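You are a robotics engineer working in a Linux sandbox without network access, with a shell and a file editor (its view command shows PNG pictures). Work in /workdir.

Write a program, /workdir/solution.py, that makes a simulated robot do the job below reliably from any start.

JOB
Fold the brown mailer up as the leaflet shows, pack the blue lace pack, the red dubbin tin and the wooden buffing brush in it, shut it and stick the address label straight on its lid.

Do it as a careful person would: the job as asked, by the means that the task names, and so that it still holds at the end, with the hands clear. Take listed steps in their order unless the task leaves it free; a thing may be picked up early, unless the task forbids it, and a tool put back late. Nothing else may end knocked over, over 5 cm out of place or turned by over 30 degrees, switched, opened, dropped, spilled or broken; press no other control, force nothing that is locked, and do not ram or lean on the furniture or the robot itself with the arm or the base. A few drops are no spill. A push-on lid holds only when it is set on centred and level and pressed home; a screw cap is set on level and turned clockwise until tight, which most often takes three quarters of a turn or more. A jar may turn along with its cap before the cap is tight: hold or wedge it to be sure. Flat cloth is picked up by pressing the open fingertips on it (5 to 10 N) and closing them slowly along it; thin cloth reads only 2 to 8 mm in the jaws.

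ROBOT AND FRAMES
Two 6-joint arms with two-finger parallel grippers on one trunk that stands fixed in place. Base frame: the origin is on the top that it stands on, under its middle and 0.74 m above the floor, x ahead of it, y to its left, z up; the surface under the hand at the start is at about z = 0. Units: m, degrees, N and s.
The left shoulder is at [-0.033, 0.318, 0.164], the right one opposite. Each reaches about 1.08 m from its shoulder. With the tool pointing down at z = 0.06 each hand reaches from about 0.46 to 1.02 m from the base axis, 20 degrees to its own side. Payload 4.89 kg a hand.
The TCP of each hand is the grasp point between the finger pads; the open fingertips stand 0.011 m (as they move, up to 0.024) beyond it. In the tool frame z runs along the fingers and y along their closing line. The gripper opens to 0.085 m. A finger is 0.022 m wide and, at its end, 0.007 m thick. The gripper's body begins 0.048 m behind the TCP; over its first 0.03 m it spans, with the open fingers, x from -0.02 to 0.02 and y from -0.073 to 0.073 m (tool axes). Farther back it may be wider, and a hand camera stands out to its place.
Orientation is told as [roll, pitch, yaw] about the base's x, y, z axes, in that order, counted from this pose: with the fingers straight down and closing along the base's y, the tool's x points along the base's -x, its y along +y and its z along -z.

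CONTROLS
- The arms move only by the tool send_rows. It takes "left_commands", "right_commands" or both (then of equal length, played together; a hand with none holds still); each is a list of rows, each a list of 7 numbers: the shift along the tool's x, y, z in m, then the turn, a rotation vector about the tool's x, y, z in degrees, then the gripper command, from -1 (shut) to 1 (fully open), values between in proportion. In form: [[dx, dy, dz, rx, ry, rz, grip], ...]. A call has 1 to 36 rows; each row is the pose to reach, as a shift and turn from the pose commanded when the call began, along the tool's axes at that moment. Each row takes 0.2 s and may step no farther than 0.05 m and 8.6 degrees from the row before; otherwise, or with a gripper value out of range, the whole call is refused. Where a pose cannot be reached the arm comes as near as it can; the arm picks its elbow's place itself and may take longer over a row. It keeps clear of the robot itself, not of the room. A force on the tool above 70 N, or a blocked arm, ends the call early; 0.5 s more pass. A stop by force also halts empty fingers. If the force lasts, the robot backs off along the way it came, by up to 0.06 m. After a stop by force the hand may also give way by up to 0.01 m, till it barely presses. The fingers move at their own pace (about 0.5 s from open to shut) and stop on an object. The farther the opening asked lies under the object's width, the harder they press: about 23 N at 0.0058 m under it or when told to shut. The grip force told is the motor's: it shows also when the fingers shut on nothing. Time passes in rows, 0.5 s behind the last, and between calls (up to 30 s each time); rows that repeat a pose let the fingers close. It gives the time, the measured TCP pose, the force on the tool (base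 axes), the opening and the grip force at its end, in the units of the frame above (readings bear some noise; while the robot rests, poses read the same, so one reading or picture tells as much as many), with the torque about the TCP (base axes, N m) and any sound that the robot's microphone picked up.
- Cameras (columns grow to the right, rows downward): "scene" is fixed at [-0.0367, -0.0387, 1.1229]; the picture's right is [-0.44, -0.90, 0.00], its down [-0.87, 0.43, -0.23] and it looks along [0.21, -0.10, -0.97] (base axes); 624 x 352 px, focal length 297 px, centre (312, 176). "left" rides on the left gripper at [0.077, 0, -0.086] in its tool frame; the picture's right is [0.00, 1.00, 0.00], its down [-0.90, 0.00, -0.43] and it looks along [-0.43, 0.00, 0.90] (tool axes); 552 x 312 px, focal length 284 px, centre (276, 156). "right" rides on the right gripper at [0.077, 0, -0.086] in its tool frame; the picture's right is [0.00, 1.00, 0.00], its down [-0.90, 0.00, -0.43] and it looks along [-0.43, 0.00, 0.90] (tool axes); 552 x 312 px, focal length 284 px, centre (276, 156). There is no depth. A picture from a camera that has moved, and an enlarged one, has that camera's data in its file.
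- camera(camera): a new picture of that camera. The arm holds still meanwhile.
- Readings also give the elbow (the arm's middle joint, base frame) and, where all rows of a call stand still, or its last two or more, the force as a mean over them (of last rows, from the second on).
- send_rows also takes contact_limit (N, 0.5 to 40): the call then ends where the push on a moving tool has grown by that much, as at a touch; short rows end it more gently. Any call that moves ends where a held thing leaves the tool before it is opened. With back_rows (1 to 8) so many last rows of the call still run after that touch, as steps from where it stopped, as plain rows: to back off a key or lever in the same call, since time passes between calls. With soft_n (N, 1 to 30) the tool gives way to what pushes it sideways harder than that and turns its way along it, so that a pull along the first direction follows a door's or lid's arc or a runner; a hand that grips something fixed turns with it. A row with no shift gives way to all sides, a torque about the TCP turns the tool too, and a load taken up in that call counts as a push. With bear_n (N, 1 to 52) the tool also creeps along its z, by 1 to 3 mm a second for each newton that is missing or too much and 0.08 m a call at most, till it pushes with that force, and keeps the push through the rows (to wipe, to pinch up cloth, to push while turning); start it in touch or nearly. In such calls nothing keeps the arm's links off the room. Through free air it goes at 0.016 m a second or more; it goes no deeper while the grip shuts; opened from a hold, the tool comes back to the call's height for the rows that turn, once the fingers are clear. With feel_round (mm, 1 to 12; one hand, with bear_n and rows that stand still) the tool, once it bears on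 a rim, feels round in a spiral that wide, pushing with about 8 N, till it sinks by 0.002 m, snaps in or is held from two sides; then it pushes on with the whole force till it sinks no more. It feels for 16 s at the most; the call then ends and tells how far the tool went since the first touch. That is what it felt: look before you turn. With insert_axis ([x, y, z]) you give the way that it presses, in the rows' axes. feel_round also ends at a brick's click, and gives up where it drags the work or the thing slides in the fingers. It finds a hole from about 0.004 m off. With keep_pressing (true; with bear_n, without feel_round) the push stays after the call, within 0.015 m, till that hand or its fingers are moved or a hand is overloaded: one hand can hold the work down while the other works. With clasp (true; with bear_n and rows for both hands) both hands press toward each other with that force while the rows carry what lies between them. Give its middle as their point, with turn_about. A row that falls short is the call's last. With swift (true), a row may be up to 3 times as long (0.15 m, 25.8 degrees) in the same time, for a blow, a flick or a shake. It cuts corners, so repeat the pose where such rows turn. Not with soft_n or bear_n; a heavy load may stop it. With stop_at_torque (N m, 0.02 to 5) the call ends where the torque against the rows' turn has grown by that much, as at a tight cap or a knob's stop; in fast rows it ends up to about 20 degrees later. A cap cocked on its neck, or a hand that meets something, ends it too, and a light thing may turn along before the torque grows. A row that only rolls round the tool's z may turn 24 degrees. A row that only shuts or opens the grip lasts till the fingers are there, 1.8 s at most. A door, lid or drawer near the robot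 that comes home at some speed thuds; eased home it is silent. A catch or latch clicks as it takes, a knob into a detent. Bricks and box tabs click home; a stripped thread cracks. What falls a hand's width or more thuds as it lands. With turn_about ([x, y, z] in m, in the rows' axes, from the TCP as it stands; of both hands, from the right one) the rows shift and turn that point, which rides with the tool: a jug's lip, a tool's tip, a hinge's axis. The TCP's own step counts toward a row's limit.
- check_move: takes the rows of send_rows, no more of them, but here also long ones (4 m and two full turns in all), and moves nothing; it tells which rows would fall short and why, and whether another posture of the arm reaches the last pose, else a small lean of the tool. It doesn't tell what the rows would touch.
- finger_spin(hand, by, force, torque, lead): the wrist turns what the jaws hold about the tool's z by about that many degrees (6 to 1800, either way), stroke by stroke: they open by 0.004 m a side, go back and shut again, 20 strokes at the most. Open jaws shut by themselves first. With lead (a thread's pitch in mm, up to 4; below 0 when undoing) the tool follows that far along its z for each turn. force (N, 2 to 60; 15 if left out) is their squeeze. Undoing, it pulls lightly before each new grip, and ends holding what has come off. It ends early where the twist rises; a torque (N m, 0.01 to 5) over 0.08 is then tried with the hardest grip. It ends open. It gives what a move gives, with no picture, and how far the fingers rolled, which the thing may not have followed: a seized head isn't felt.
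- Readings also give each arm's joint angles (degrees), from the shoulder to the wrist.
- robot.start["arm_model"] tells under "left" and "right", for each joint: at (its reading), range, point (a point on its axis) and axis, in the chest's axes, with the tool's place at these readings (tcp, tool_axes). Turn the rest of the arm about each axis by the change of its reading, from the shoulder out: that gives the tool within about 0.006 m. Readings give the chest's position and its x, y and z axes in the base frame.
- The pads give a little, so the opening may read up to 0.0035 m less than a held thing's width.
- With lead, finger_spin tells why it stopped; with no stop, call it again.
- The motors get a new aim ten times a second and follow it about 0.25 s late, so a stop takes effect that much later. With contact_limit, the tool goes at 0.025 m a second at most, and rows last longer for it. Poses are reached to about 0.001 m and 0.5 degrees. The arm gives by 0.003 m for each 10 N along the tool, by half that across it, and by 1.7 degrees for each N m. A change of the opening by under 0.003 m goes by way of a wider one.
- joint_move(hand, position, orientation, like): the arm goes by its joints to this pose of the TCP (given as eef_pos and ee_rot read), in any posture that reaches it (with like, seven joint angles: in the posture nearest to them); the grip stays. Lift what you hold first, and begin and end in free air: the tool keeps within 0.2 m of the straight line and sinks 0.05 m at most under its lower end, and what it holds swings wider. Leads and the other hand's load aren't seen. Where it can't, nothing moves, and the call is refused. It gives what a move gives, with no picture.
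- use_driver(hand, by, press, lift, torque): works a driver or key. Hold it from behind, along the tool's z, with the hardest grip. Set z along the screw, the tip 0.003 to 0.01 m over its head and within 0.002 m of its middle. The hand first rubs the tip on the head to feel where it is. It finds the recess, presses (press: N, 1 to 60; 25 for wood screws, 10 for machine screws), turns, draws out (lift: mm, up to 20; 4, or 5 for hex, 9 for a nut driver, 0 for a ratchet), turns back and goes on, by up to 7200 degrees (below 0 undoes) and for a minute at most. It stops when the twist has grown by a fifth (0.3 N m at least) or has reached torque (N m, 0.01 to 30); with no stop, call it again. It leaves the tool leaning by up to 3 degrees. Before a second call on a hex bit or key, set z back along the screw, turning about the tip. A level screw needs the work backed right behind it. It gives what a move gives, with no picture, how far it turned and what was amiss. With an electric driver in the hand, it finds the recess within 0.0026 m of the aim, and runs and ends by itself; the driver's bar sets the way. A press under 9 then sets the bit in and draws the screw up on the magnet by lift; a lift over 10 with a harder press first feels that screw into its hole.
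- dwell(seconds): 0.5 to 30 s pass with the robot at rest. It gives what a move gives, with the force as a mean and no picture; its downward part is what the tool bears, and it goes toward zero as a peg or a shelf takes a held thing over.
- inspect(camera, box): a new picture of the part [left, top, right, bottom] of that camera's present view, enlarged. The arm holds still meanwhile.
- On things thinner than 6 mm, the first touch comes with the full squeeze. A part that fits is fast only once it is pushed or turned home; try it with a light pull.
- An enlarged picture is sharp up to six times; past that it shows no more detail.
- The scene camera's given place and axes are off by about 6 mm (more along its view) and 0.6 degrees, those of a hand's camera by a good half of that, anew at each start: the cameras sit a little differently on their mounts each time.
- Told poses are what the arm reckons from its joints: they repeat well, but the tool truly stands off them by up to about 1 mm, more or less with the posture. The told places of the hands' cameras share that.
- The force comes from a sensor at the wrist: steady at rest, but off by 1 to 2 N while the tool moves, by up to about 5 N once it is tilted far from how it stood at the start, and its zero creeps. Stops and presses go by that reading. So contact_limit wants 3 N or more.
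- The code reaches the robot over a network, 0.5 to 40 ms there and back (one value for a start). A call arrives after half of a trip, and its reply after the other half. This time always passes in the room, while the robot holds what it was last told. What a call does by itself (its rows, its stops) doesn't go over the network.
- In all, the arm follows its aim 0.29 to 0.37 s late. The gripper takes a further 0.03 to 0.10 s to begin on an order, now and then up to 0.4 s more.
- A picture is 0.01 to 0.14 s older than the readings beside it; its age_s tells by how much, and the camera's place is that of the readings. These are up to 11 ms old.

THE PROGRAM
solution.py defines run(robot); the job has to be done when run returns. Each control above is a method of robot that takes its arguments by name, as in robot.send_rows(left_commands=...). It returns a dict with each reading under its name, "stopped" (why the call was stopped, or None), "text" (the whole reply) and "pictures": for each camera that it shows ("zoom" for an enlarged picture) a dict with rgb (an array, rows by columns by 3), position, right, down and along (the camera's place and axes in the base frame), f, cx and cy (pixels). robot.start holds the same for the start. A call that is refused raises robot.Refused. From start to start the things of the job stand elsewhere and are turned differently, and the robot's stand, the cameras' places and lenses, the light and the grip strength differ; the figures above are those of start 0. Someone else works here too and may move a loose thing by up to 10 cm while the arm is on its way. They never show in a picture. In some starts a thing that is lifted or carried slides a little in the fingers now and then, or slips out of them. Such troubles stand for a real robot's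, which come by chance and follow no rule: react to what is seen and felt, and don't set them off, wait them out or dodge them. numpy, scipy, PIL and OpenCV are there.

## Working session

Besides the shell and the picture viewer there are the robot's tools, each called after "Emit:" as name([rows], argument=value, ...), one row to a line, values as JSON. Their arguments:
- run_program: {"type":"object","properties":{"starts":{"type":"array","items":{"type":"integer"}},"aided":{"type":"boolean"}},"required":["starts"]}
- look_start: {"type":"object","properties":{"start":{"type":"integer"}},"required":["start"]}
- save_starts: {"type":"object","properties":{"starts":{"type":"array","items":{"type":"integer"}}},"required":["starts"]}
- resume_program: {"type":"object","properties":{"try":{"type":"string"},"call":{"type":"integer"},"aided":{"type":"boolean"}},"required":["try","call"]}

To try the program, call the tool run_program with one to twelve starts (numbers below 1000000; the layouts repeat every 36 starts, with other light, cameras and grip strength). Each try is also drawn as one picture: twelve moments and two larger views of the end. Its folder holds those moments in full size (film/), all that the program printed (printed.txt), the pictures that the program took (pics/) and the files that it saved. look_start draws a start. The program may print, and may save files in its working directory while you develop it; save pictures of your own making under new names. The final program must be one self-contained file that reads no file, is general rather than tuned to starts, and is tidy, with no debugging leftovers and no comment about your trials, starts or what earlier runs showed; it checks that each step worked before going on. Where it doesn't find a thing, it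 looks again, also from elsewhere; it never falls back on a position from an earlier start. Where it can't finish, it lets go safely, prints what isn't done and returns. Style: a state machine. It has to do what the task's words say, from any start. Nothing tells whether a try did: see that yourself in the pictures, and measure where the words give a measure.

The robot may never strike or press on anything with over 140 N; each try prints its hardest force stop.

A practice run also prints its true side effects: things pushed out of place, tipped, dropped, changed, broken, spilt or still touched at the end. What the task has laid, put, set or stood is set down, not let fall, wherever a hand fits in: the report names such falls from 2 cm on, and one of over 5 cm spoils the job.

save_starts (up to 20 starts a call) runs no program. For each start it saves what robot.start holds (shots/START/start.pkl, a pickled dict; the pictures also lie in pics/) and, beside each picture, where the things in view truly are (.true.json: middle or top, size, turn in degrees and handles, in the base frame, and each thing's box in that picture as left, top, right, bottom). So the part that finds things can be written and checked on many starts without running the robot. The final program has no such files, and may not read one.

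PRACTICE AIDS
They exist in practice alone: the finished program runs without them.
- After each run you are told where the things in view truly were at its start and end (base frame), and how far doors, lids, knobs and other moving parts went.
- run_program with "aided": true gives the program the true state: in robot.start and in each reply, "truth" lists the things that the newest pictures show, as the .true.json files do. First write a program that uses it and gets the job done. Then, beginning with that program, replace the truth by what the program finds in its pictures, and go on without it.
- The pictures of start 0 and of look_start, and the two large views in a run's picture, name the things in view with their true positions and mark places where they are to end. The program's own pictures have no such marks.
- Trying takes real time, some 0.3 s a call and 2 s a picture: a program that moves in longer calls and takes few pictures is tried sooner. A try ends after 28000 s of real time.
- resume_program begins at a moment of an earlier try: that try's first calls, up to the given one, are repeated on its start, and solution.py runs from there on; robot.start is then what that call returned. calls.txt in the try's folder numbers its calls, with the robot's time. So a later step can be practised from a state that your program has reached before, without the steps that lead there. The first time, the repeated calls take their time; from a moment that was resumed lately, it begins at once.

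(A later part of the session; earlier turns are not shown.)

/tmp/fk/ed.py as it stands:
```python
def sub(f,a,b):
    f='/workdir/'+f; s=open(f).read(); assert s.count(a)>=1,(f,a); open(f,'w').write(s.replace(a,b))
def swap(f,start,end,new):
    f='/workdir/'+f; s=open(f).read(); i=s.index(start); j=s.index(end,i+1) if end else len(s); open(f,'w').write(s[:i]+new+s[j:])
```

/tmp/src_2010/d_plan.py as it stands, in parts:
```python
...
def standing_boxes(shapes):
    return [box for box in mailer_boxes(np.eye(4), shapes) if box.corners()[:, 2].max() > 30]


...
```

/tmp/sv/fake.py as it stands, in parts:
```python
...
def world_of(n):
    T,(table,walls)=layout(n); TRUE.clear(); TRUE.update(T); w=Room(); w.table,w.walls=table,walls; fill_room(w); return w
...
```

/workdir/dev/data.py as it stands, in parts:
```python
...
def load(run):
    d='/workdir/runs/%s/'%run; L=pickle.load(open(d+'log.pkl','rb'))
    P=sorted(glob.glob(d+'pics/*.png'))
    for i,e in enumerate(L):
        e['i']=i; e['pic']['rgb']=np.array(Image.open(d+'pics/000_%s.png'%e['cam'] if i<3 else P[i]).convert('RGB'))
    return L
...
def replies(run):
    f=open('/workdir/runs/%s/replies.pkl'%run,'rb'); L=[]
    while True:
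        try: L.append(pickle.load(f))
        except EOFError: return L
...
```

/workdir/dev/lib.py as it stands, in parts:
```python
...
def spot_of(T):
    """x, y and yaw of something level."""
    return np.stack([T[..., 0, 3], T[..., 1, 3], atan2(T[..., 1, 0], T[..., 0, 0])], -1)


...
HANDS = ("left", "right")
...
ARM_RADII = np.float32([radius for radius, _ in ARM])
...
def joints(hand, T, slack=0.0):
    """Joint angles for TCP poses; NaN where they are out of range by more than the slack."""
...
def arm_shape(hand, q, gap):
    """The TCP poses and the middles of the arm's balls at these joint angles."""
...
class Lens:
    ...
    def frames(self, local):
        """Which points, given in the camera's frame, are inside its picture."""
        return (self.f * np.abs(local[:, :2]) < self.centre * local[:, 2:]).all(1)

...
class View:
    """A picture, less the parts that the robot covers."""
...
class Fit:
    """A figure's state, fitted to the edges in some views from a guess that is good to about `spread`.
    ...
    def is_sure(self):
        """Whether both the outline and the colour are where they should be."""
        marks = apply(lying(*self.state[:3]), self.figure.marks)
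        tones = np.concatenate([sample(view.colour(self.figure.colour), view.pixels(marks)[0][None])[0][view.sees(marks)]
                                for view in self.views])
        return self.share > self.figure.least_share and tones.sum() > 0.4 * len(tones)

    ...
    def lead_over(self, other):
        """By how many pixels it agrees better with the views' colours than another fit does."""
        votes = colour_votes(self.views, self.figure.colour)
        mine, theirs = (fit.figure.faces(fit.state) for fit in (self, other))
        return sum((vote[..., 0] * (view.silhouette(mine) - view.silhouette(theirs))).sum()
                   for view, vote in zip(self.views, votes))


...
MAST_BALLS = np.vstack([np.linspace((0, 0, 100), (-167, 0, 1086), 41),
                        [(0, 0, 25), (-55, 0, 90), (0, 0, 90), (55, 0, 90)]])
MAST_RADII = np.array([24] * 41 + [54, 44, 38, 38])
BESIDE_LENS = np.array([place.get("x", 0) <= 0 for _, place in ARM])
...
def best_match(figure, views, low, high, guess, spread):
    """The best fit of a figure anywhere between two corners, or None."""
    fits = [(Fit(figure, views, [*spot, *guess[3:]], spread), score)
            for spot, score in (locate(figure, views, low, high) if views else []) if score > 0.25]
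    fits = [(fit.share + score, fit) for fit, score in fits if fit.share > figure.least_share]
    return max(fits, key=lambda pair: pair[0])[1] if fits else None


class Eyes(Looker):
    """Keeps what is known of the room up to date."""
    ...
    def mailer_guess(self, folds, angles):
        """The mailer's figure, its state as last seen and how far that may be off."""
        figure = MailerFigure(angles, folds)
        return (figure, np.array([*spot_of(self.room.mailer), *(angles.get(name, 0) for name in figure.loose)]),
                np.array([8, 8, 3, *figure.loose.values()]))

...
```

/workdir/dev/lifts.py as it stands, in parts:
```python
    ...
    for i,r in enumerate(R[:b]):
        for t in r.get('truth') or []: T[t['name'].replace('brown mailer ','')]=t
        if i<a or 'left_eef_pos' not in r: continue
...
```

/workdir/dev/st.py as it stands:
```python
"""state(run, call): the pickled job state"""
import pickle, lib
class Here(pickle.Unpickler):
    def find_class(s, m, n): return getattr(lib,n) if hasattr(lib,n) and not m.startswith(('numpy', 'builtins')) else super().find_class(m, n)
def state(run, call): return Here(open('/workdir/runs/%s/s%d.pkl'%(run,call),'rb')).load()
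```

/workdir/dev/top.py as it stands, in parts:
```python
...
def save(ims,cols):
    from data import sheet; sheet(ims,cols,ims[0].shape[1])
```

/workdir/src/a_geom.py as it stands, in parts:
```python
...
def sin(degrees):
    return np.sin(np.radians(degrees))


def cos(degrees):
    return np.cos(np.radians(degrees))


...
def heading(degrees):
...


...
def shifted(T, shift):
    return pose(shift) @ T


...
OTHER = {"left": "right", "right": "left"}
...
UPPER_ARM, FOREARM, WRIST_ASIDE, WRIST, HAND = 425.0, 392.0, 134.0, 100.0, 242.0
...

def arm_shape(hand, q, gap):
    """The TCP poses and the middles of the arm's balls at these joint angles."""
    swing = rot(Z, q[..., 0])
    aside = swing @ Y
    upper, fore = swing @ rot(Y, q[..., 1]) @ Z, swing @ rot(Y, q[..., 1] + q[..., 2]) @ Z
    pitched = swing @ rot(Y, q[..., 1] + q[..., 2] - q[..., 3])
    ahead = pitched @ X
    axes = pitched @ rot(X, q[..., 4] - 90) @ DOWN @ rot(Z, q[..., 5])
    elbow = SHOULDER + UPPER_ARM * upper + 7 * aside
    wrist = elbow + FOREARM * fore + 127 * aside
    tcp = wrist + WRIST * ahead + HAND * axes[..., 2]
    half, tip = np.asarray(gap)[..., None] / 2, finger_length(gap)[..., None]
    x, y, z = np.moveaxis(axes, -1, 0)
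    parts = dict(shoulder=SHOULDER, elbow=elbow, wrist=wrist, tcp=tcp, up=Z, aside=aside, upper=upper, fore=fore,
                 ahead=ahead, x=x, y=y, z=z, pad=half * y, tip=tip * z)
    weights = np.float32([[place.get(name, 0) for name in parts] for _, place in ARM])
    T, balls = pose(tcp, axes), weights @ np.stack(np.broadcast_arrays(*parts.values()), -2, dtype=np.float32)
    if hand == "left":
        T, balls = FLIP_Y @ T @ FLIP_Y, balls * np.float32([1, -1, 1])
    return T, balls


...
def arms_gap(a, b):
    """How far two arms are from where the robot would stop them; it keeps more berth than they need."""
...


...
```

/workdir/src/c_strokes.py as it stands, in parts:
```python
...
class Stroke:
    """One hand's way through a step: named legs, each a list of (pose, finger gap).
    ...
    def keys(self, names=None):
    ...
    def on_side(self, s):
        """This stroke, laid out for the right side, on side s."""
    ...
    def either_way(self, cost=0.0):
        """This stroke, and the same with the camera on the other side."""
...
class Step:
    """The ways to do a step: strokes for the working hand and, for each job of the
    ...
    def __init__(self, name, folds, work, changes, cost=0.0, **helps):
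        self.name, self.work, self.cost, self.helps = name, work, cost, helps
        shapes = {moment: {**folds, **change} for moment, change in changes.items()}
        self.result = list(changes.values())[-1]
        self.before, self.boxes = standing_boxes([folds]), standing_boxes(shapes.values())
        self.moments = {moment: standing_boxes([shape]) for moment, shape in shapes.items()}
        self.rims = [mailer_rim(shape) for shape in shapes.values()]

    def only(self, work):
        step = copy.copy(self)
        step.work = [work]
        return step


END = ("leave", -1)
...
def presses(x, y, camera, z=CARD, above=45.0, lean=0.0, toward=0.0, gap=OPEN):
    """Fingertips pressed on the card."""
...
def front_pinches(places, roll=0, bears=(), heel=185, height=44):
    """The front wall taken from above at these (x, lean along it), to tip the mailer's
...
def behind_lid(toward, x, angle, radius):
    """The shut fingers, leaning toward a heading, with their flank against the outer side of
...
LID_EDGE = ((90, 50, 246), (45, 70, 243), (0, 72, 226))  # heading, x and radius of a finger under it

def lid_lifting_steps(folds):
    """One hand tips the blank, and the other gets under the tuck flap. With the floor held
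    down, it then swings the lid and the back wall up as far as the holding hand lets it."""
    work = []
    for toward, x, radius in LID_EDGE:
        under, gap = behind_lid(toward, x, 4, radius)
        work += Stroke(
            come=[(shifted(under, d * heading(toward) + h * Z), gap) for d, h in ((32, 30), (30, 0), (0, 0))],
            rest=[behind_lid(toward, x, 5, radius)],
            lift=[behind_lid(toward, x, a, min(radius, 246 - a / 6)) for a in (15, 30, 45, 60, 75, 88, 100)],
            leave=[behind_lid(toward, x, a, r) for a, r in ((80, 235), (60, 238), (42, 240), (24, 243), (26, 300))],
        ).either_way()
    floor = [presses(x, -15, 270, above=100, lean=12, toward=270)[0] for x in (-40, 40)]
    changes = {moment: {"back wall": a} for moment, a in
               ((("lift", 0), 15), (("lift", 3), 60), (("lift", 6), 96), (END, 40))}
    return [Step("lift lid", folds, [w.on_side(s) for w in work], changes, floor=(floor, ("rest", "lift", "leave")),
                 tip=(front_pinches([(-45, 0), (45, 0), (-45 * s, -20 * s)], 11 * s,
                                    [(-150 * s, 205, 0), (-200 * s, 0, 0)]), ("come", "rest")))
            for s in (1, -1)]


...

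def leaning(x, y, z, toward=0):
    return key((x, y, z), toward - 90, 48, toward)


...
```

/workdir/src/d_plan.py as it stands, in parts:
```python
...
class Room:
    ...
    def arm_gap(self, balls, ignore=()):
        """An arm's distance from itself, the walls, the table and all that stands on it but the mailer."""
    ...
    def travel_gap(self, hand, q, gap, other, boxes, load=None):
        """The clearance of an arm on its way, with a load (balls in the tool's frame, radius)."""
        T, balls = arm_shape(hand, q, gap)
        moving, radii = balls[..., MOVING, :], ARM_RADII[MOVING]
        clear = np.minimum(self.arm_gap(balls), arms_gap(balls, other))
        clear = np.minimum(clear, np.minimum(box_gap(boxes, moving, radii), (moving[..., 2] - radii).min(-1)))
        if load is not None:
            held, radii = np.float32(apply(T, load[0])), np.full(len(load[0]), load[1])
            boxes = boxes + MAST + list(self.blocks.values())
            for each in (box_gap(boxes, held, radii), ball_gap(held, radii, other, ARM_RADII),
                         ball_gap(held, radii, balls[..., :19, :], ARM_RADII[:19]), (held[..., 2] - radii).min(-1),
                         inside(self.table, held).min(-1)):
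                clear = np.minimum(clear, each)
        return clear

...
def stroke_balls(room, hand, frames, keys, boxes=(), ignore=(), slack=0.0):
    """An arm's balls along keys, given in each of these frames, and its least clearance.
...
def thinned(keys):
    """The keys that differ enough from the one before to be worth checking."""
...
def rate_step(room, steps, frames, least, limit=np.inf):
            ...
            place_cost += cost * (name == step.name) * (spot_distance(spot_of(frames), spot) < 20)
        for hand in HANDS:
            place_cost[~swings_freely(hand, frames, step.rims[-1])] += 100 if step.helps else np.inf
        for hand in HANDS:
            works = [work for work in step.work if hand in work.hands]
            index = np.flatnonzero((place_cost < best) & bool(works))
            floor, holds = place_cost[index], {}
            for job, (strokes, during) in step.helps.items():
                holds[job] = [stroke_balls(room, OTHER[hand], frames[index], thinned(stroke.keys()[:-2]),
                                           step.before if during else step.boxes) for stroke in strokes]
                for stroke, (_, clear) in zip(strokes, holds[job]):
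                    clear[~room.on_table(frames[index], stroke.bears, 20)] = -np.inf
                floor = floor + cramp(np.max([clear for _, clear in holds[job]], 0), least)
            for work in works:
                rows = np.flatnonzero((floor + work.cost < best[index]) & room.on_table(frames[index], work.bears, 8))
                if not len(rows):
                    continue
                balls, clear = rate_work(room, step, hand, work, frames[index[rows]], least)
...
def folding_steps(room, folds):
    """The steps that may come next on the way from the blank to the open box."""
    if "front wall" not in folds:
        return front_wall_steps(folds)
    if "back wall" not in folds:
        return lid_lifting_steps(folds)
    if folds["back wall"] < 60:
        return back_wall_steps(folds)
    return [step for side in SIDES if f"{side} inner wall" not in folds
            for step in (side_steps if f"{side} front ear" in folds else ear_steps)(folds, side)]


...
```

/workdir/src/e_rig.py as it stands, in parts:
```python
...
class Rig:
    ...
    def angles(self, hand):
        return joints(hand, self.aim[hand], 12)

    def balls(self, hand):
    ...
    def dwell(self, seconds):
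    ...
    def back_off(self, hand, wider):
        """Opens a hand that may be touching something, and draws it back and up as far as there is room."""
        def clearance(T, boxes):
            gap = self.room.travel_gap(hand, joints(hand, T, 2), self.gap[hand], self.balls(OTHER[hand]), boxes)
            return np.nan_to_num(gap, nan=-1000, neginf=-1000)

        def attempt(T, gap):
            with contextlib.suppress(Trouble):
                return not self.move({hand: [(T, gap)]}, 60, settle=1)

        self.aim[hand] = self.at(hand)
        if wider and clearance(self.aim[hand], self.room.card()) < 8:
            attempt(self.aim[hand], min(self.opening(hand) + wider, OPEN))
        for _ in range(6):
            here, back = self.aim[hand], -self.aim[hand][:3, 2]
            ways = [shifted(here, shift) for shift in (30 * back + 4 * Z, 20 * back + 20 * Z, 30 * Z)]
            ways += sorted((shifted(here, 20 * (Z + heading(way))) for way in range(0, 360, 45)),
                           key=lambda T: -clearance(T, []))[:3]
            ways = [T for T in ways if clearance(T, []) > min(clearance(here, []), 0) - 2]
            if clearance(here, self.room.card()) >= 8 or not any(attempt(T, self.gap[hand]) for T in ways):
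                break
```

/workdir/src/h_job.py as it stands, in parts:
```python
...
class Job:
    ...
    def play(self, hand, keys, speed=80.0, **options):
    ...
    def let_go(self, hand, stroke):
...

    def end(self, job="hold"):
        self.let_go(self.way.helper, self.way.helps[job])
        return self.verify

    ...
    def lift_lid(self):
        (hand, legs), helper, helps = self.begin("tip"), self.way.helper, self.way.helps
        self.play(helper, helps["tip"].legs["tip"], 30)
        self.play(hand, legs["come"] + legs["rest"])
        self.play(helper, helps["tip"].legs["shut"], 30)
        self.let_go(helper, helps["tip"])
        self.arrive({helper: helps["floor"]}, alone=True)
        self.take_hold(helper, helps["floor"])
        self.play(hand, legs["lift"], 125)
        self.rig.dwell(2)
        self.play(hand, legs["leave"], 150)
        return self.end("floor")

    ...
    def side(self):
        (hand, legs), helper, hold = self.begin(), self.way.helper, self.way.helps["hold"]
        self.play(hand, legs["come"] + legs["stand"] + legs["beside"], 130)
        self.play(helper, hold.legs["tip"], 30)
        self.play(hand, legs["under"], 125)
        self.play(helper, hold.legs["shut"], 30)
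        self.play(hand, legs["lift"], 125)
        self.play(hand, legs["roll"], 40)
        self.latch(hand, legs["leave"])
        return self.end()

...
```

```bash
cd /workdir; sed -n 225,345p src/f_sight.py; cat dev/lab.py | head -30
```

```text
    return [np.dstack([(2 * view.colour(colour) - 1) * view.open, view.open]) for view in views]


def table_extent(views):
    """The lowest and highest x and y at which the views show the grey table, or the robot stands on it."""
    corner, step, extent = np.array([-800.0, -1600.0]), 5, np.array([(-20.0, -490.0), (130.0, 490.0)])
    if views:
        votes = [vote * (view.logs.max(2, keepdims=True) < 552) for view, vote in zip(views, colour_votes(views, "grey"))]
        grey = np.uint8(mosaic(views, votes, (*corner, 0), step, (360, 640))[0] > 0.1)
        grey = cv2.morphologyEx(grey, cv2.MORPH_OPEN, np.ones((9, 9)))
        for axis in (0, 1):
            span = [*extent[:, axis], *(corner[axis] + step * np.flatnonzero(grey.sum(1 - axis) * step > 160))]
            extent[:, axis] = min(span), max(span)
    return extent


def clutter(views, table, known):
    """Blocks for the coloured things on the table that are none of those known, given as sets of points."""
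    votes, step, blocks = colour_votes(views, "vivid"), 10, {}
    for view, vote in zip(views, votes):
        hulls = [points[cv2.convexHull(np.float32(view.pixels(points)[0]), returnPoints=False)[:, 0]] for points in known]
        vote *= 1 - cv2.dilate(view.silhouette(hulls), np.ones((7, 7)))[..., None]
    vivid = mosaic(views, votes, (*(table[0] + 20), 0), step, np.int32((table[1] - table[0] - 40) / step))[0] > 0.6
    for k, cells in enumerate(ndimage.find_objects(ndimage.label(ndimage.binary_opening(vivid, np.ones((4, 4))))[0])):
        low, high = (table[0] + 20 + step * np.array([getattr(cut, end) for cut in cells]) for end in ("start", "stop"))
        blocks[f"clutter {k}"] = Box(np.eye(4), (*(low - step), 0), (*high, 60))
    return blocks


def locate(figure, views, low, high):
    """The few spots between two corners at which a figure's marks agree best with the views, and how well (up to 1)."""
    points = np.vstack([figure.marks, figure.blanks])
    weights = np.concatenate([np.full(len(each), s / len(each)) for each, s in ((figure.marks, 1), (figure.blanks, -1))])
    step = 5 if norm(points[:, :2]).max() < 120 else 10
    reach = int(norm(points[:, :2]).max() / step) + 1
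    cells = np.int32((np.subtract(high, low)) / step) + 1
    levels, level_of = np.unique(np.round(points[:, 2] / 6) * 6, return_inverse=True)
    votes = colour_votes(views, figure.colour)
    maps = [cv2.blur(mosaic(views, votes, (*(np.array(low) - reach * step), z), step, cells + 2 * reach)[0], (2, 2))
            for z in levels]
    best, yaws = np.full(cells, -np.inf, np.float32), np.zeros(cells)
    for yaw in np.arange(0, figure.period, min(150 / reach, 8)):
        places = np.minimum(np.int32(np.round((points @ rot(Z, yaw).T)[:, :2] / step + 0.5)) + reach, 2 * reach)
        score = np.zeros(cells, np.float32)
        for (i, j), level, weight in zip(places, level_of, weights):
            cv2.scaleAdd(maps[level][i:i + cells[0], j:j + cells[1]], weight / 2, score, score)
        yaws[score > best], best = yaw, np.maximum(best, score)
    peaks = np.argwhere(best == ndimage.maximum_filter(best, 5))
    peaks = peaks[np.argsort(-best[tuple(peaks.T)])[:4]]
    return [(np.append(low + step * peak, yaws[tuple(peak)]), best[tuple(peak)]) for peak in peaks]


TAPS = np.arange(-14, 15)


def find_edges(view, image, faces, reach):
    """Looks across a figure's outline for the edge of its colour, up to `reach` away. Returns the outline's points
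    in view (their numbers, places in the camera's frame, normals) and the edge's offsets in pixels, or NaN."""
    pixels, local = view.pixels(np.vstack(faces))
    ahead = view.pixels(np.vstack([np.roll(face, -1, 0) for face in faces]))[0] - pixels
    behind = pixels - view.pixels(np.vstack([np.roll(face, 1, 0) for face in faces]))[0]
    normals = ahead[:, ::-1] * (1, -1) / (norm(ahead)[:, None] + 1e-9)
    sides = sample(view.silhouette(faces), pixels[:, None] + normals[:, None] * np.array([-3, -1.6, 1.6, 3])[:, None])
    outward = np.round(sides) @ (1, 1, -1, -1) / 2
    straight = (ahead * behind).sum(1) > 0.8 * norm(ahead) * norm(behind)
    rows = np.flatnonzero((np.abs(outward) == 1) & straight & (local[:, 2] > 30) & (norm(ahead) > 0.7))
    normals, stride = normals[rows] * outward[rows, None], np.maximum(reach * view.f / local[rows, 2] / 10, 0.6)
    if not len(rows):
        return rows, local[rows], normals, stride
    across = pixels[rows, None] + (stride[:, None] * normals)[:, None] * TAPS[:, None]
    profile, seen = sample(image, across), sample(view.open, across) == 1
    contrast = ndimage.correlate1d(profile, np.array([1, 1, 1, 1, 0, -1, -1, -1, -1]) / 4, mode="nearest")
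    contrast *= ndimage.minimum_filter1d(seen, 7, mode="constant")
    peak = (contrast - 0.012 * np.abs(TAPS)).argmax(1)
    slope = np.maximum(-np.diff(profile), 0) ** 2 * (np.abs(TAPS[1:] - 0.5 - TAPS[peak, None]) < 3)
    offsets = stride * (slope @ (TAPS[1:] - 0.5)) / (slope.sum(1) + 1e-9)
    offsets[contrast[np.arange(len(rows)), peak] < 0.33] = np.nan
    kept = seen[:, np.abs(TAPS) <= 4].all(1)
    return rows[kept], local[rows[kept]], normals[kept], offsets[kept]


class Fit:
    """A figure's state, fitted to the edges in some views from a guess that is good to about `spread`.
    `error` is what remains of that, and `shares` tells for each view how much of the outline was found in place."""

    def __init__(self, figure, views, guess, spread, reaches=(24, 16, 10, 6, 4, 3), lenses=()):
        self.figure, self.views, self.state, size = figure, views, np.array(guess, float), len(guess)
        spreads = np.concatenate([spread, *(lens.spread for lens in lenses), *([view.lens.wobble] * 3 for view in views)])
        images, gone = [view.colour(figure.edge_colour) for view in views], np.zeros(len(spreads))
        self.radius = norm(figure.marks[:, :2] - figure.marks[:, :2].mean(0)).max()
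        for reach in np.minimum(reaches, 4 + self.radius / 5):
            faces = figure.faces(self.state)
            motions = np.stack([np.vstack(figure.faces(self.state + nudge)) - np.vstack(faces)
                                for nudge in 0.01 * np.eye(size)], -1) / 0.01
            parts = []
            for k, (view, image) in enumerate(zip(views, images)):
                rows, local, normals, offsets = find_edges(view, image, faces, reach)
                across = np.column_stack([normals, -(normals * local[:, :2]).sum(1) / local[:, 2]])
                slopes = np.zeros((len(rows), len(spreads)))
                slopes[:, :size] = np.einsum("ni,nij->nj", across @ view.eye()[:3, :3].T, motions[rows])
                if view.lens in lenses:
                    first = size + 6 * lenses.index(view.lens)
                    slopes[:, first:first + 6] = -np.hstack([across, np.radians(np.cross(local, across))])
                first = size + 6 * len(lenses) + 3 * k
                slopes[:, first:first + 3] = -across
                pixel = local[:, 2] / view.f
                parts.append((slopes, offsets * pixel, np.hypot(0.7, 0.5 * pixel), np.full(len(rows), k)))
            slopes, offsets, noise, view_of = map(np.concatenate, zip(*parts))
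            found, offsets = np.isfinite(offsets), np.nan_to_num(offsets)
            misses = offsets
            for tolerance in np.geomspace(reach, 0.3, 7):
                weights = found / (1 + (misses / (noise + tolerance)) ** 2) ** 2 / (2.5 * noise) ** 2
                firmness = (slopes.T * weights) @ slopes + np.diag(spreads ** -2.0)
                change = np.linalg.solve(firmness, slopes.T @ (weights * offsets) - gone / spreads ** 2)
                misses = offsets - slopes @ change
            gone[:size + 6 * len(lenses)] += change[:size + 6 * len(lenses)]
            self.state += change[:size]
            for lens, shift in zip(lenses, change[size:size + 6 * len(lenses)].reshape(-1, 6)):
                lens.offset = lens.offset @ pose(shift[:3], Rotation.from_rotvec(shift[3:], degrees=True).as_matrix())
        good = found & (np.abs(misses) < 2.5 * noise)
        self.error = np.sqrt(np.diag(inv(firmness)))[:size]
from lib import *
import fake,sys
A=(-50,-25,0,30,60,90)
for n in map(int,sys.argv[1:]):
    room=fake.world_of(n); out=[]
    for hand,s in itertools.product(HANDS,(1,-1)):
        for aside,camera,bend in itertools.product(A,(90,-90),(12,35,55)):
            peel=label_peel(aside,camera,bend).on_side(s).changed(room.frames['label'])
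            balls,c=stroke_balls(room,hand,np.eye(4)[None],peel.keys(),ignore=('label','feeder')); c=min(c[0],arms_gap(balls,SWUNG_AWAY[OTHER[hand]]).min())
            if c>0: out.append((int(c),'%s%+d a%d c%d b%d'%(hand[0],s,aside,camera,bend)))
    print(n,spot_of(room.frames['label']).round(),len(out),sorted(out)[::-1][:5])
```

```bash
cd /workdir/dev; sed -n 345,366p ../src/f_sight.py; cat >> st.py <<'E'
from lib import *
def view_from(S, e):
    """A View for a logged picture."""
    arms={h:arm_shape(h,joints(h,e['aim'][h],12),e['gap'][h])[1] for h in HANDS}; kept={h:BESIDE_LENS|(h!=e['cam']) for h in HANDS}
    return View(S['lenses'][e['cam']],e['pic'],np.vstack([MAST_BALLS]+[arms[h][kept[h]] for h in HANDS]),np.concatenate([MAST_RADII]+[ARM_RADII[kept[h]] for h in HANDS]))
E
python - <<'E'
from st import *
from data import load
np.set_printoptions(precision=0, suppress=True, linewidth=200)
S=state('083_start114',105); room=S['room']; L=load('083_start114')
views=[view_from(S,e) for e in L if 106<=e['call']<=112]
eyes=Eyes.__new__(Eyes); eyes.room=room
fits=[]
for a in (40,20,0):
    f,g,s=eyes.mailer_guess(room.folds,{**room.angles,'back wall':a})
    for fit in (Fit(f,views,g,s),best_match(f,views,g[:2]-130,g[:2]+130,g,s)):
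        if fit: fits.append(fit); print(a,fit.state,'%.2f'%fit.share,fit.is_sure(),fit.lead_over(fits[0]))
        else: print(a,None)
E
```

```text
        self.error = np.sqrt(np.diag(inv(firmness)))[:size]
        self.counts = np.bincount(view_of, minlength=len(views))
        self.shares = np.bincount(view_of, good, len(views)) / np.maximum(self.counts, 1)
        self.share = good.sum() / max(len(good), 12)

    def is_sure(self):
        """Whether both the outline and the colour are where they should be."""
        marks = apply(lying(*self.state[:3]), self.figure.marks)
        tones = np.concatenate([sample(view.colour(self.figure.colour), view.pixels(marks)[0][None])[0][view.sees(marks)]
                                for view in self.views])
        return self.share > self.figure.least_share and tones.sum() > 0.4 * len(tones)

    def doubt(self):
        """How far off its spot may still be."""
        return norm(self.error[:3] * (1, 1, min(self.radius, 150) / 60 * (self.figure.period > 1)))

    def lead_over(self, other):
        """By how many pixels it agrees better with the views' colours than another fit does."""
        votes = colour_votes(self.views, self.figure.colour)
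        mine, theirs = (fit.figure.faces(fit.state) for fit in (self, other))
        return sum((vote[..., 0] * (view.silhouette(mine) - view.silhouette(theirs))).sum()
                   for view, vote in zip(self.views, votes))
40 [ 352. -255.   84.   87.   27.   -6.    7.   -1.    4.   -9.   -3.   -9.    3.] 0.33 False 0.0
40 [ 365. -246.   88.   91.   15.    8.    2.   -8.    4.    3.   -9.    2.   -2.] 0.78 True 11730.955
20 [ 364. -246.   88.   91.   15.    8.    2.   -4.    4.    3.   -9.    2.   -2.] 0.78 True 11799.266
20 [ 365. -246.   88.   91.   15.    8.    2.   -8.    3.    3.   -9.    2.   -2.] 0.78 True 11728.619
0 [ 364. -246.   88.   91.   15.    6.  -13.   -5.    3.    3.   -9.    2.   -2.] 0.65 True 11470.09
0 [ 365. -246.   88.   91.   15.    6.   -6.   -8.    3.    3.   -9.    1.   -2.] 0.67 True 11394.402
```

```bash
cd /workdir/dev; python - <<'E'
from data import *
for run,ks in (('083_start114',(103,104,105,110,112,124,125,126,127,128,129,132)),):
  R=replies(run)
  for k in ks:
    print(k,[(t['name'][-9:],t.get('now'),t.get('tilt'),t.get('middle') or t.get('top')) for t in R[k].get('truth') or [] if t['name'] in('brown mailer','brown mailer back wall','brown mailer lid')])
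E
grep -h -A2 "lift_lid" ../runs/083_*/trace.txt | grep verify | cut -c1-100
```

```text
103 [('wn mailer', None, 0, None), ('back wall', 33.8, None, None), ('ailer lid', 7.9, None, None)]
104 [('wn mailer', None, 2, None), ('back wall', 29.1, None, None), ('ailer lid', 6.5, None, None)]
105 [('wn mailer', None, 13, None), ('back wall', 29.5, None, None), ('ailer lid', 6.5, None, None)]
110 [('wn mailer', None, 14, None), ('ailer lid', 6.5, None, None), ('back wall', 29.5, None, None)]
112 [('wn mailer', None, 14, None), ('ailer lid', 6.5, None, None), ('back wall', 29.5, None, None)]
124 [('wn mailer', None, 28, None), ('back wall', 27.9, None, None)]
125 [('wn mailer', None, 28, None), ('back wall', 27.9, None, None)]
126 [('wn mailer', None, 28, None), ('back wall', 27.9, None, None)]
127 [('wn mailer', None, 36, None), ('back wall', 35.7, None, None), ('ailer lid', 7.1, None, None)]
128 [('wn mailer', None, 36, None), ('ailer lid', 7.1, None, None), ('back wall', 35.7, None, None)]
129 [('wn mailer', None, 36, None), ('ailer lid', 7.1, None, None), ('back wall', 35.7, None, None)]
132 [('wn mailer', None, 36, None), ('ailer lid', 7.1, None, None), ('back wall', 35.7, None, None)]
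#142 t329 verify bw=41 p2 c0
#98 t219 verify bw=42 p3 c0
#128 t282 verify ERR(-3,1,-0) bw=41 p2 c0
#105 t234 verify !!Trouble: the step 'lift lid' did not work [] bw=30/15 l=6 llw=-4 p5 c2
#124 t261 verify bw=42 p3 c0
#88 t191 verify bw=42 p3 c0
#108 t245 verify bw=40 p4 c1
#126 t264 verify bw=42 p3 c0
#119 t274 verify ERR(-3,-0,0) bw=42 p3 c0
```

```bash
cd /workdir; sed -n 1,58p src/b_mailer.py
```

```text
# --------------------------------------------------------------------------
# The mailer
# --------------------------------------------------------------------------

CARD = 3.0
SIDES = {"right": 1, "left": -1}
SIDE_PANELS = ("front ear", "back ear", "outer wall", "wall top", "inner wall")
GOODS = {"lace pack": (42, 90, 17), "dubbin tin": (53, 53, 18), "buffing brush": (34, 100, 19)}
PACKED_AT = {"lace pack": (-61, 4), "dubbin tin": (55, -14), "buffing brush": (-5, 4)}
LABEL, LABEL_AT = (100, 92), (15, 2, 79)


def both_halves(points):
    return points + [(-x, y) for x, y in points[::-1]]


def make_panels():
    """name: (parent, nearest point of its crease, outline) on the flat blank."""
    panels = {
        "floor": (None, None, both_halves([(103.3, -58.9), (103.3, 58.9)])),
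        "front wall": ("floor", (0, -58.9), both_halves([(100, -135.5), (100, -58.9)])),
        "back wall": ("floor", (0, 58.9), both_halves([(100, 58.9), (100, 136.1)])),
        "lid": ("back wall", (0, 136.1), both_halves([(93, 136.1), (93, 250.5)])),
        "tuck flap": ("lid", (0, 250.5), both_halves([(88, 250.5), (88, 298), (85, 309.5), (76.5, 318), (65, 321)])),
    }
    ear = [(100, 61), (151, 61), (154, 65), (154, 117), (130, 131), (100, 133)]
    right = {
        "front ear": ("front wall", 100, [(x, -y) for x, y in ear[::-1]]),
        "back ear": ("back wall", 100, ear),
        "outer wall": ("floor", 103.3, [(103.3, -60), (180.3, -60), (180.3, 60), (103.3, 60)]),
        "wall top": ("outer wall", 180.3, [(180.3, -56.5), (187, -56.5), (187, 56.5), (180.3, 56.5)]),
        "inner wall": ("wall top", 187, [(187, -56.2), (260, -53), (260, 53), (187, 56.2)]),
        "lid wing": ("lid", 92.3, [(92.3, 138), (104, 139), (118, 144), (130, 152), (145, 167), (160, 187),
                                   (160.5, 220), (92.3, 243)]),
    }
    for side, s in SIDES.items():
        for name, (parent, crease, outline) in right.items():
            parent = parent if parent not in right else f"{side} {parent}"
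            panels[f"{side} {name}"] = (parent, (s * crease, 0), [(s * x, y) for x, y in outline[::s]])
    return {name: (parent, crease, np.array([(x, y, CARD / 2) for x, y in outline]))
            for name, (parent, crease, outline) in panels.items()}


PANELS = make_panels()


def panel_poses(folds):
    """Where the folds (name: degrees) take each panel of the flat blank."""
    poses = {}
    for name, (parent, crease, _) in PANELS.items():
        poses[name] = poses.get(parent, np.eye(4))
        if folds.get(name):
            axis = np.sign([crease[1], -crease[0], 0])
            poses[name] = poses[name] @ hinge((*crease, CARD / 2), axis, folds[name])
    return poses
```

```bash
cd /workdir/dev; cat > /tmp/e1.py <<'E'
from ed import *
# shoulder singularity
sub('src/a_geom.py','''def arm_shape(hand, q, gap):''','''def outreach(q):
    """How far the wrist is out from the shoulder's axis. Over that axis the robot loses track of the posture."""
    return UPPER_ARM * sin(q[..., 1]) + FOREARM * sin(q[..., 1] + q[..., 2]) + WRIST * cos(q[..., 1] + q[..., 2] - q[..., 3])


def arm_shape(hand, q, gap):''')
sub('src/d_plan.py','''        clear = np.minimum(self.arm_gap(balls), arms_gap(balls, other))
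''','''        clear = np.minimum(np.minimum(self.arm_gap(balls), arms_gap(balls, other)), outreach(q) - 45)
''')
sub('src/e_rig.py','''        return joints(hand, self.aim[hand], 12)
''','''        read, aimed = np.delete(self.reading[f"{hand}_joint angles"], 2), joints(hand, self.aim[hand], 12)
        read[4] = 180 - read[4] if hand == "left" else read[4]
        return np.where(np.isnan(aimed), read, aimed)
''')
sub('src/e_rig.py','''if clearance(T, []) > min(clearance(here, []), 0) - 2]''','''if clearance(T, []) > np.clip(clearance(here, []), -100, 0) - 2]''')
# holds are checked against the folds that they last through
sub('src/c_strokes.py','''    def only(self, work):''','''    def boxes_in(self, legs):
        """The mailer's blocks all through these legs of the work (None for all)."""
        during = [box for (leg, _), boxes in self.moments.items() if not legs or leg in legs for box in boxes]
        return list({box.frame.tobytes(): box for box in during}.values()) or self.before

    def only(self, work):''')
sub('src/c_strokes.py','''        self.before, self.boxes = standing_boxes([folds]), standing_boxes(shapes.values())''','''        self.before = standing_boxes([folds])''')
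sub('src/d_plan.py','''                holds[job] = [stroke_balls(room, OTHER[hand], frames[index], thinned(stroke.keys()[:-2]),
                                           step.before if during else step.boxes) for stroke in strokes]''','''                boxes = step.boxes_in(during)
                holds[job] = [stroke_balls(room, OTHER[hand], frames[index], thinned(stroke.keys()[:-2]), boxes)
                              for stroke in strokes]''')
swap('src/c_strokes.py','def lid_lifting_steps','def leaning','''def flap_holds():
    return [presses(x, y, 0, lean=lean, gap=60)[0].on_side(s) for s in (1, -1)
            for x, y, lean in ((222, 0, 0), (200, 0, 25), (150, -10, 45))]


def lid_lifting_steps(folds):
    """One hand tips the blank, and the other gets under the tuck flap. It swings the lid and the
    back wall up while a side flap is held down, or less far while the floor is."""
    floor_holds = [presses(x, -15, 270, above=100, lean=12, toward=270)[0] for x in (-40, 40)]
    steps = []
    for holds, top, rest, cost in ((flap_holds(), 120, 56, 0), (floor_holds, 100, 40, 120)):
        work = []
        for toward, x, radius in LID_EDGE:
            under, gap = behind_lid(toward, x, 4, radius)
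            work += Stroke(
                come=[(shifted(under, d * heading(toward) + h * Z), gap) for d, h in ((32, 30), (30, 0), (0, 0))],
                rest=[behind_lid(toward, x, 5, radius)],
                lift=[behind_lid(toward, x, a, min(radius, 246 - a / 6)) for a in (*range(15, top, 15), top)],
                leave=[behind_lid(toward, x, a, 247 - a / 7) for a in np.linspace(top - 20, rest - 16, 4)]
                + [behind_lid(toward, x, rest - 14, 300)],
            ).either_way()
        changes = {moment: {"back wall": a} for moment, a in
                   ((("lift", 0), 15), (("lift", 3), 60), (("lift", -1), top - 10), (END, rest))}
        for s in (1, -1):
            tips = front_pinches([(-45, 0), (45, 0), (-45 * s, -20 * s)], 11 * s, [(-150 * s, 205, 0), (-200 * s, 0, 0)])
            steps.append(Step("lift lid", folds, [way.on_side(s) for way in work], changes, cost,
                              hold=(holds, ("rest", "lift", "leave")), tip=(tips, ("come", "rest"))))
    return steps


def back_wall_steps(folds, raised):
    """With a side flap held down, the back wall is swung from where it is `raised` to well past upright."""
    work, low = [], max(raised - 18, 6)
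    for toward, x, radius in LID_EDGE:
        def at(*places):
            return [behind_lid(toward, x, *place) for place in places]

        work += Stroke(
            come=at((low, 300), (low, radius)),
            fold=at(*[(a, min(radius, 232)) for a in (24, 42, 60, 78, 95) if a > low + 6],
                    (112, 225), (124, 195), (132, 140), (136, 66), (146, 64), (154, 62)),
            leave=at((134, 68), (128, 140), (120, 200), (108, 235), (90, 245), (74, 250), (72, 295)),
        ).either_way()
    changes = {moment: {"back wall": a} for moment, a in ((("fold", -6), 110), (("fold", -1), 140), (END, 81))}
    return [Step("back wall", folds, [way.on_side(s) for way in work for s in (1, -1)], changes, hold=(flap_holds(), None))]


''')
sub('src/d_plan.py','''        return back_wall_steps(folds)''','''        return back_wall_steps(folds, (room.angles if "back wall" in room.folds else folds)["back wall"])''')
sub('src/h_job.py','helps["floor"]','helps["hold"]')
sub('src/h_job.py','''        self.rig.dwell(2)
        self.play(hand, legs["leave"], 150)
        return self.end("floor")''','''        self.rig.dwell(5)
        self.play(hand, legs["leave"], 150)
        return self.end()''')
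sub('src/h_job.py','''    def end(self, job="hold"):
        self.let_go(self.way.helper, self.way.helps[job])''','''    def end(self):
        self.let_go(self.way.helper, self.way.helps["hold"])''')
E
PYTHONPATH=. python /tmp/e1.py; grep -n "\.boxes\b" ../src/*.py | cut -c1-140; ./build.sh; cd ..; for n in 119 138 127; do echo == $n; grep -v "^#[0-9]* t[0-9]* plan @[-0-9,]* p" runs/083_start$n/trace.txt | grep -v recover | cut -c1-200 > /tmp/t$n; done; grep -n -m2 -B6 '!!' /tmp/t119; head -16 /tmp/t138
```

```text
../src/d_plan.py:369:        self.room, self.boxes, self.rim = room, standing_boxes([folds]), mailer_rim(folds)
../src/d_plan.py:390:            return grip_fits(self.room, hand, stroke, frames, self.rim, self.boxes, extra)
== 119
== 138
== 127
20-#189 t350 ears r p4 c0
21-#202 t377 verify rfe=87 rbe=85 rlw=0/6 p5 c1
22-   #228 heard click, click
23-#211 t384 side r p4 c0
24-#235 t421 verify rbe=90 row=90 rwt=92 riw=87 rlw=0 p3 c0
25-#238 t421 drag r> to 302,-122,-90 p2 c0
26:#250 t441 pick r !!Cramped: the arms find no clear way [travel] p0 c0
27:#250 t441 pick r !!Cramped: the arms find no clear way [travel] p0 c0
#0 t0 survey table -145,-875,670,1115 walls -1000,-900,695,1140 ['-40,950', '185,985'] l(2,2,0) b(-0,-1,-0) f(-1,-2,1) lp(-0,0,-1) dt(-1,-3,15) bb(-1,-0,-0) @14,-225,-70 p19 c25
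#41 t95 drag l_ to -13,-144,-65 p2 c0
   #70 stop: stopped in row 3 (right hand): the held thing left the tool; the commanded pose is now the
#53 t138 front_wall r ERR(1,-4,2) p4 c0
#73 t177 verify fw=87 rfe=-13 lfe=-13 p3 c0
#76 t177 drag r> to 33,-128,33 p2 c0
#88 t224 drag r> to -26,-187,129 p2 c0
#101 t248 drag l> to -45,331,33 p2 c0
#117 t282 drag r> to 1,408,-13 p2 c0
#128 t340 plan !!Trouble: there is no room for the hands [] @18,381,-20 p3 c5
#131 t340 plan !!Trouble: there is no room for the hands [] @18,381,-20 p0 c5
#131 t340 plan !!Trouble: there is no room for the hands [] @18,381,-20 p0 c5
#131 t340 plan !!Trouble: there is no room for the hands [] @18,381,-20 p0 c4
#131 t340 plan !!Trouble: there is no room for the hands [] @18,381,-20 p0 c4
#131 t340 plan !!Trouble: there is no room for the hands [] @18,381,-20 p0 c4
#131 t340 plan !!Trouble: there is no room for the hands [] @18,381,-20 p0 c4
```

```bash
cd /workdir/dev; cat top.py probe.py; python - <<'E'
from st import *
from top import top
from PIL import Image
import fake
S=state('083_start138',76); room=S['room']; print(room.tight, S['job']['itinerary'])
a=top(room,[(spot_of(room.mailer),room.folds,(200,100,0))],[])
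S=state('083_start119',250); room=S['room']
b=top(room,[(spot_of(room.mailer),room.folds,(200,100,0))],[arm_shape(h,joints(h,S['aim'][h],12),60)[1] for h in HANDS])
r=fake.world_of(26); c=top(r,[(spot_of(r.mailer),{},(200,100,0))],[])
r=fake.world_of(13); d=top(r,[(spot_of(r.mailer),{},(200,100,0))],[])
Image.fromarray(np.vstack([np.hstack([np.array(x) for x in p]) for p in ((a,b),(c,d))])).save('../pics/m.png')
E
```

```text
"""top(room, [(spot, folds)], arms) -> image"""
from lib import *
def top(room,items=(),arms=(),title='',k=0.36,dots=()):
    im=np.full((int(1200*k),int(1700*k),3),255,np.uint8); px=lambda P:np.int32(np.stack([850-np.asarray(P)[...,1],760-np.asarray(P)[...,0]],-1)*k)
    cv2.rectangle(im,*map(tuple,px(room.table).tolist()),(225,225,225),-1)
    for s in (1,-1): cv2.circle(im,px((60,420*s)).tolist(),int(75*k),(120,120,120),-1); cv2.circle(im,px((60,420*s)).tolist(),int(225*k),(180,180,180))
    for b in MAST[:2]+list(room.blocks.values()): cv2.polylines(im,[cv2.convexHull(px(b.corners()))],True,(0,0,0))
    for spot,folds,c in items:
        for n,T in panel_poses(folds).items(): cv2.polylines(im,[px(apply(lying(*spot)@T,PANELS[n][2]))],True,c)
    for b,c in arms:
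        for p,r in zip(b,ARM_RADII): cv2.circle(im,px(p).tolist(),int(r*k),c)
    for p in dots: cv2.circle(im,px(p).tolist(),1,(255,0,0))
    cv2.putText(im,title,(4,16),0,.55,(0,0,0)); return im
def save(ims,cols):
    from data import sheet; sheet(ims,cols,ims[0].shape[1])
"""probe.py layouts : the folding itinerary from the start, on the ladder of margins"""
import sys,time
from lib import *
import fake
V=lambda v:','.join('%.0f'%x for x in v)
def one(n):
    room=fake.world_of(n); t=time.process_time(); room.folds={}
    for room.tight in (6,2,-2):
        f=plan_ahead(room,folding_steps,{},300) or plan_ahead(room,folding_steps,{},np.inf)
        if f: break
    return '%d tight %d cpu %.0f '%(n,room.tight,time.process_time()-t)+(' '.join(SHORT(list(r)[-1])+'@'+V(s) for r,s in f[1]) if f else 'NONE')
if __name__=='__main__':
    from multiprocessing import Pool
    for o in Pool(2).imap(one,[int(a) for a in sys.argv[1:]]): print(o,flush=True)
2.0 []Traceback (most recent call last):
  File "<stdin>", line 8, in <module>
  File "/workdir/dev/top.py", line 10, in top
    for b,c in arms:
        ^^^
ValueError: too many values to unpack (expected 2)
```

View /workdir/pics/m.png

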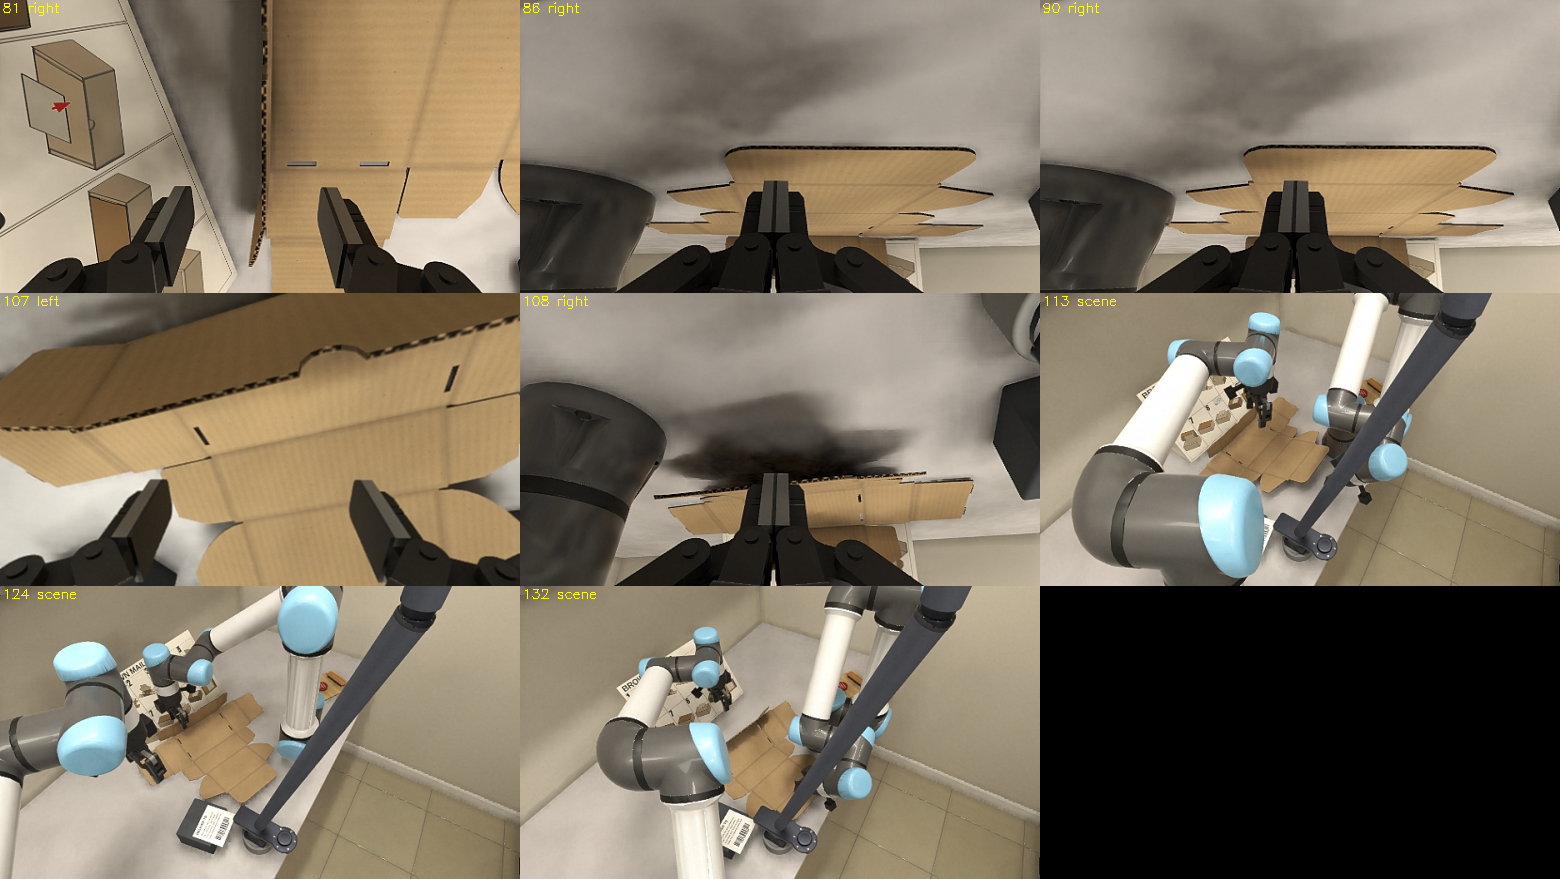

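```bash
cd /workdir/dev; python - <<'E'
from st import *
from top import top,save
import fake
S=state('083_start138',73); print([(list(r)[-1],s.round()) for r,s in S['job']['itinerary'] if r])
S=state('083_start138',76); room=S['room']
a=top(room,[(spot_of(room.mailer),room.folds,(200,100,0))],title='138')
S=state('083_start119',250); room=S['room']
b=top(room,[(spot_of(room.mailer),room.folds,(200,100,0))],[(arm_shape(h,joints(h,S['aim'][h],12),60)[1],(0,0,200)) for h in HANDS],title='119')
r=fake.world_of(26); c=top(r,[(spot_of(r.mailer),{},(200,100,0))],title='26')
r=fake.world_of(13); d=top(r,[(spot_of(r.mailer),{},(200,100,0))],title='13')
save([a,b,c,d],2)
E
```

```text
[('front wall', array([ -13., -144.,  -65.])), ('back wall', array([387., 476., -41.])), ('back wall', array([387., 476., 319.])), ('left back ear', array([427., 476., 655.])), ('left inner wall', array([427., 476., 655.])), ('right back ear', array([387., 256., 799.])), ('right inner wall', array([367., 336., 991.]))]
```

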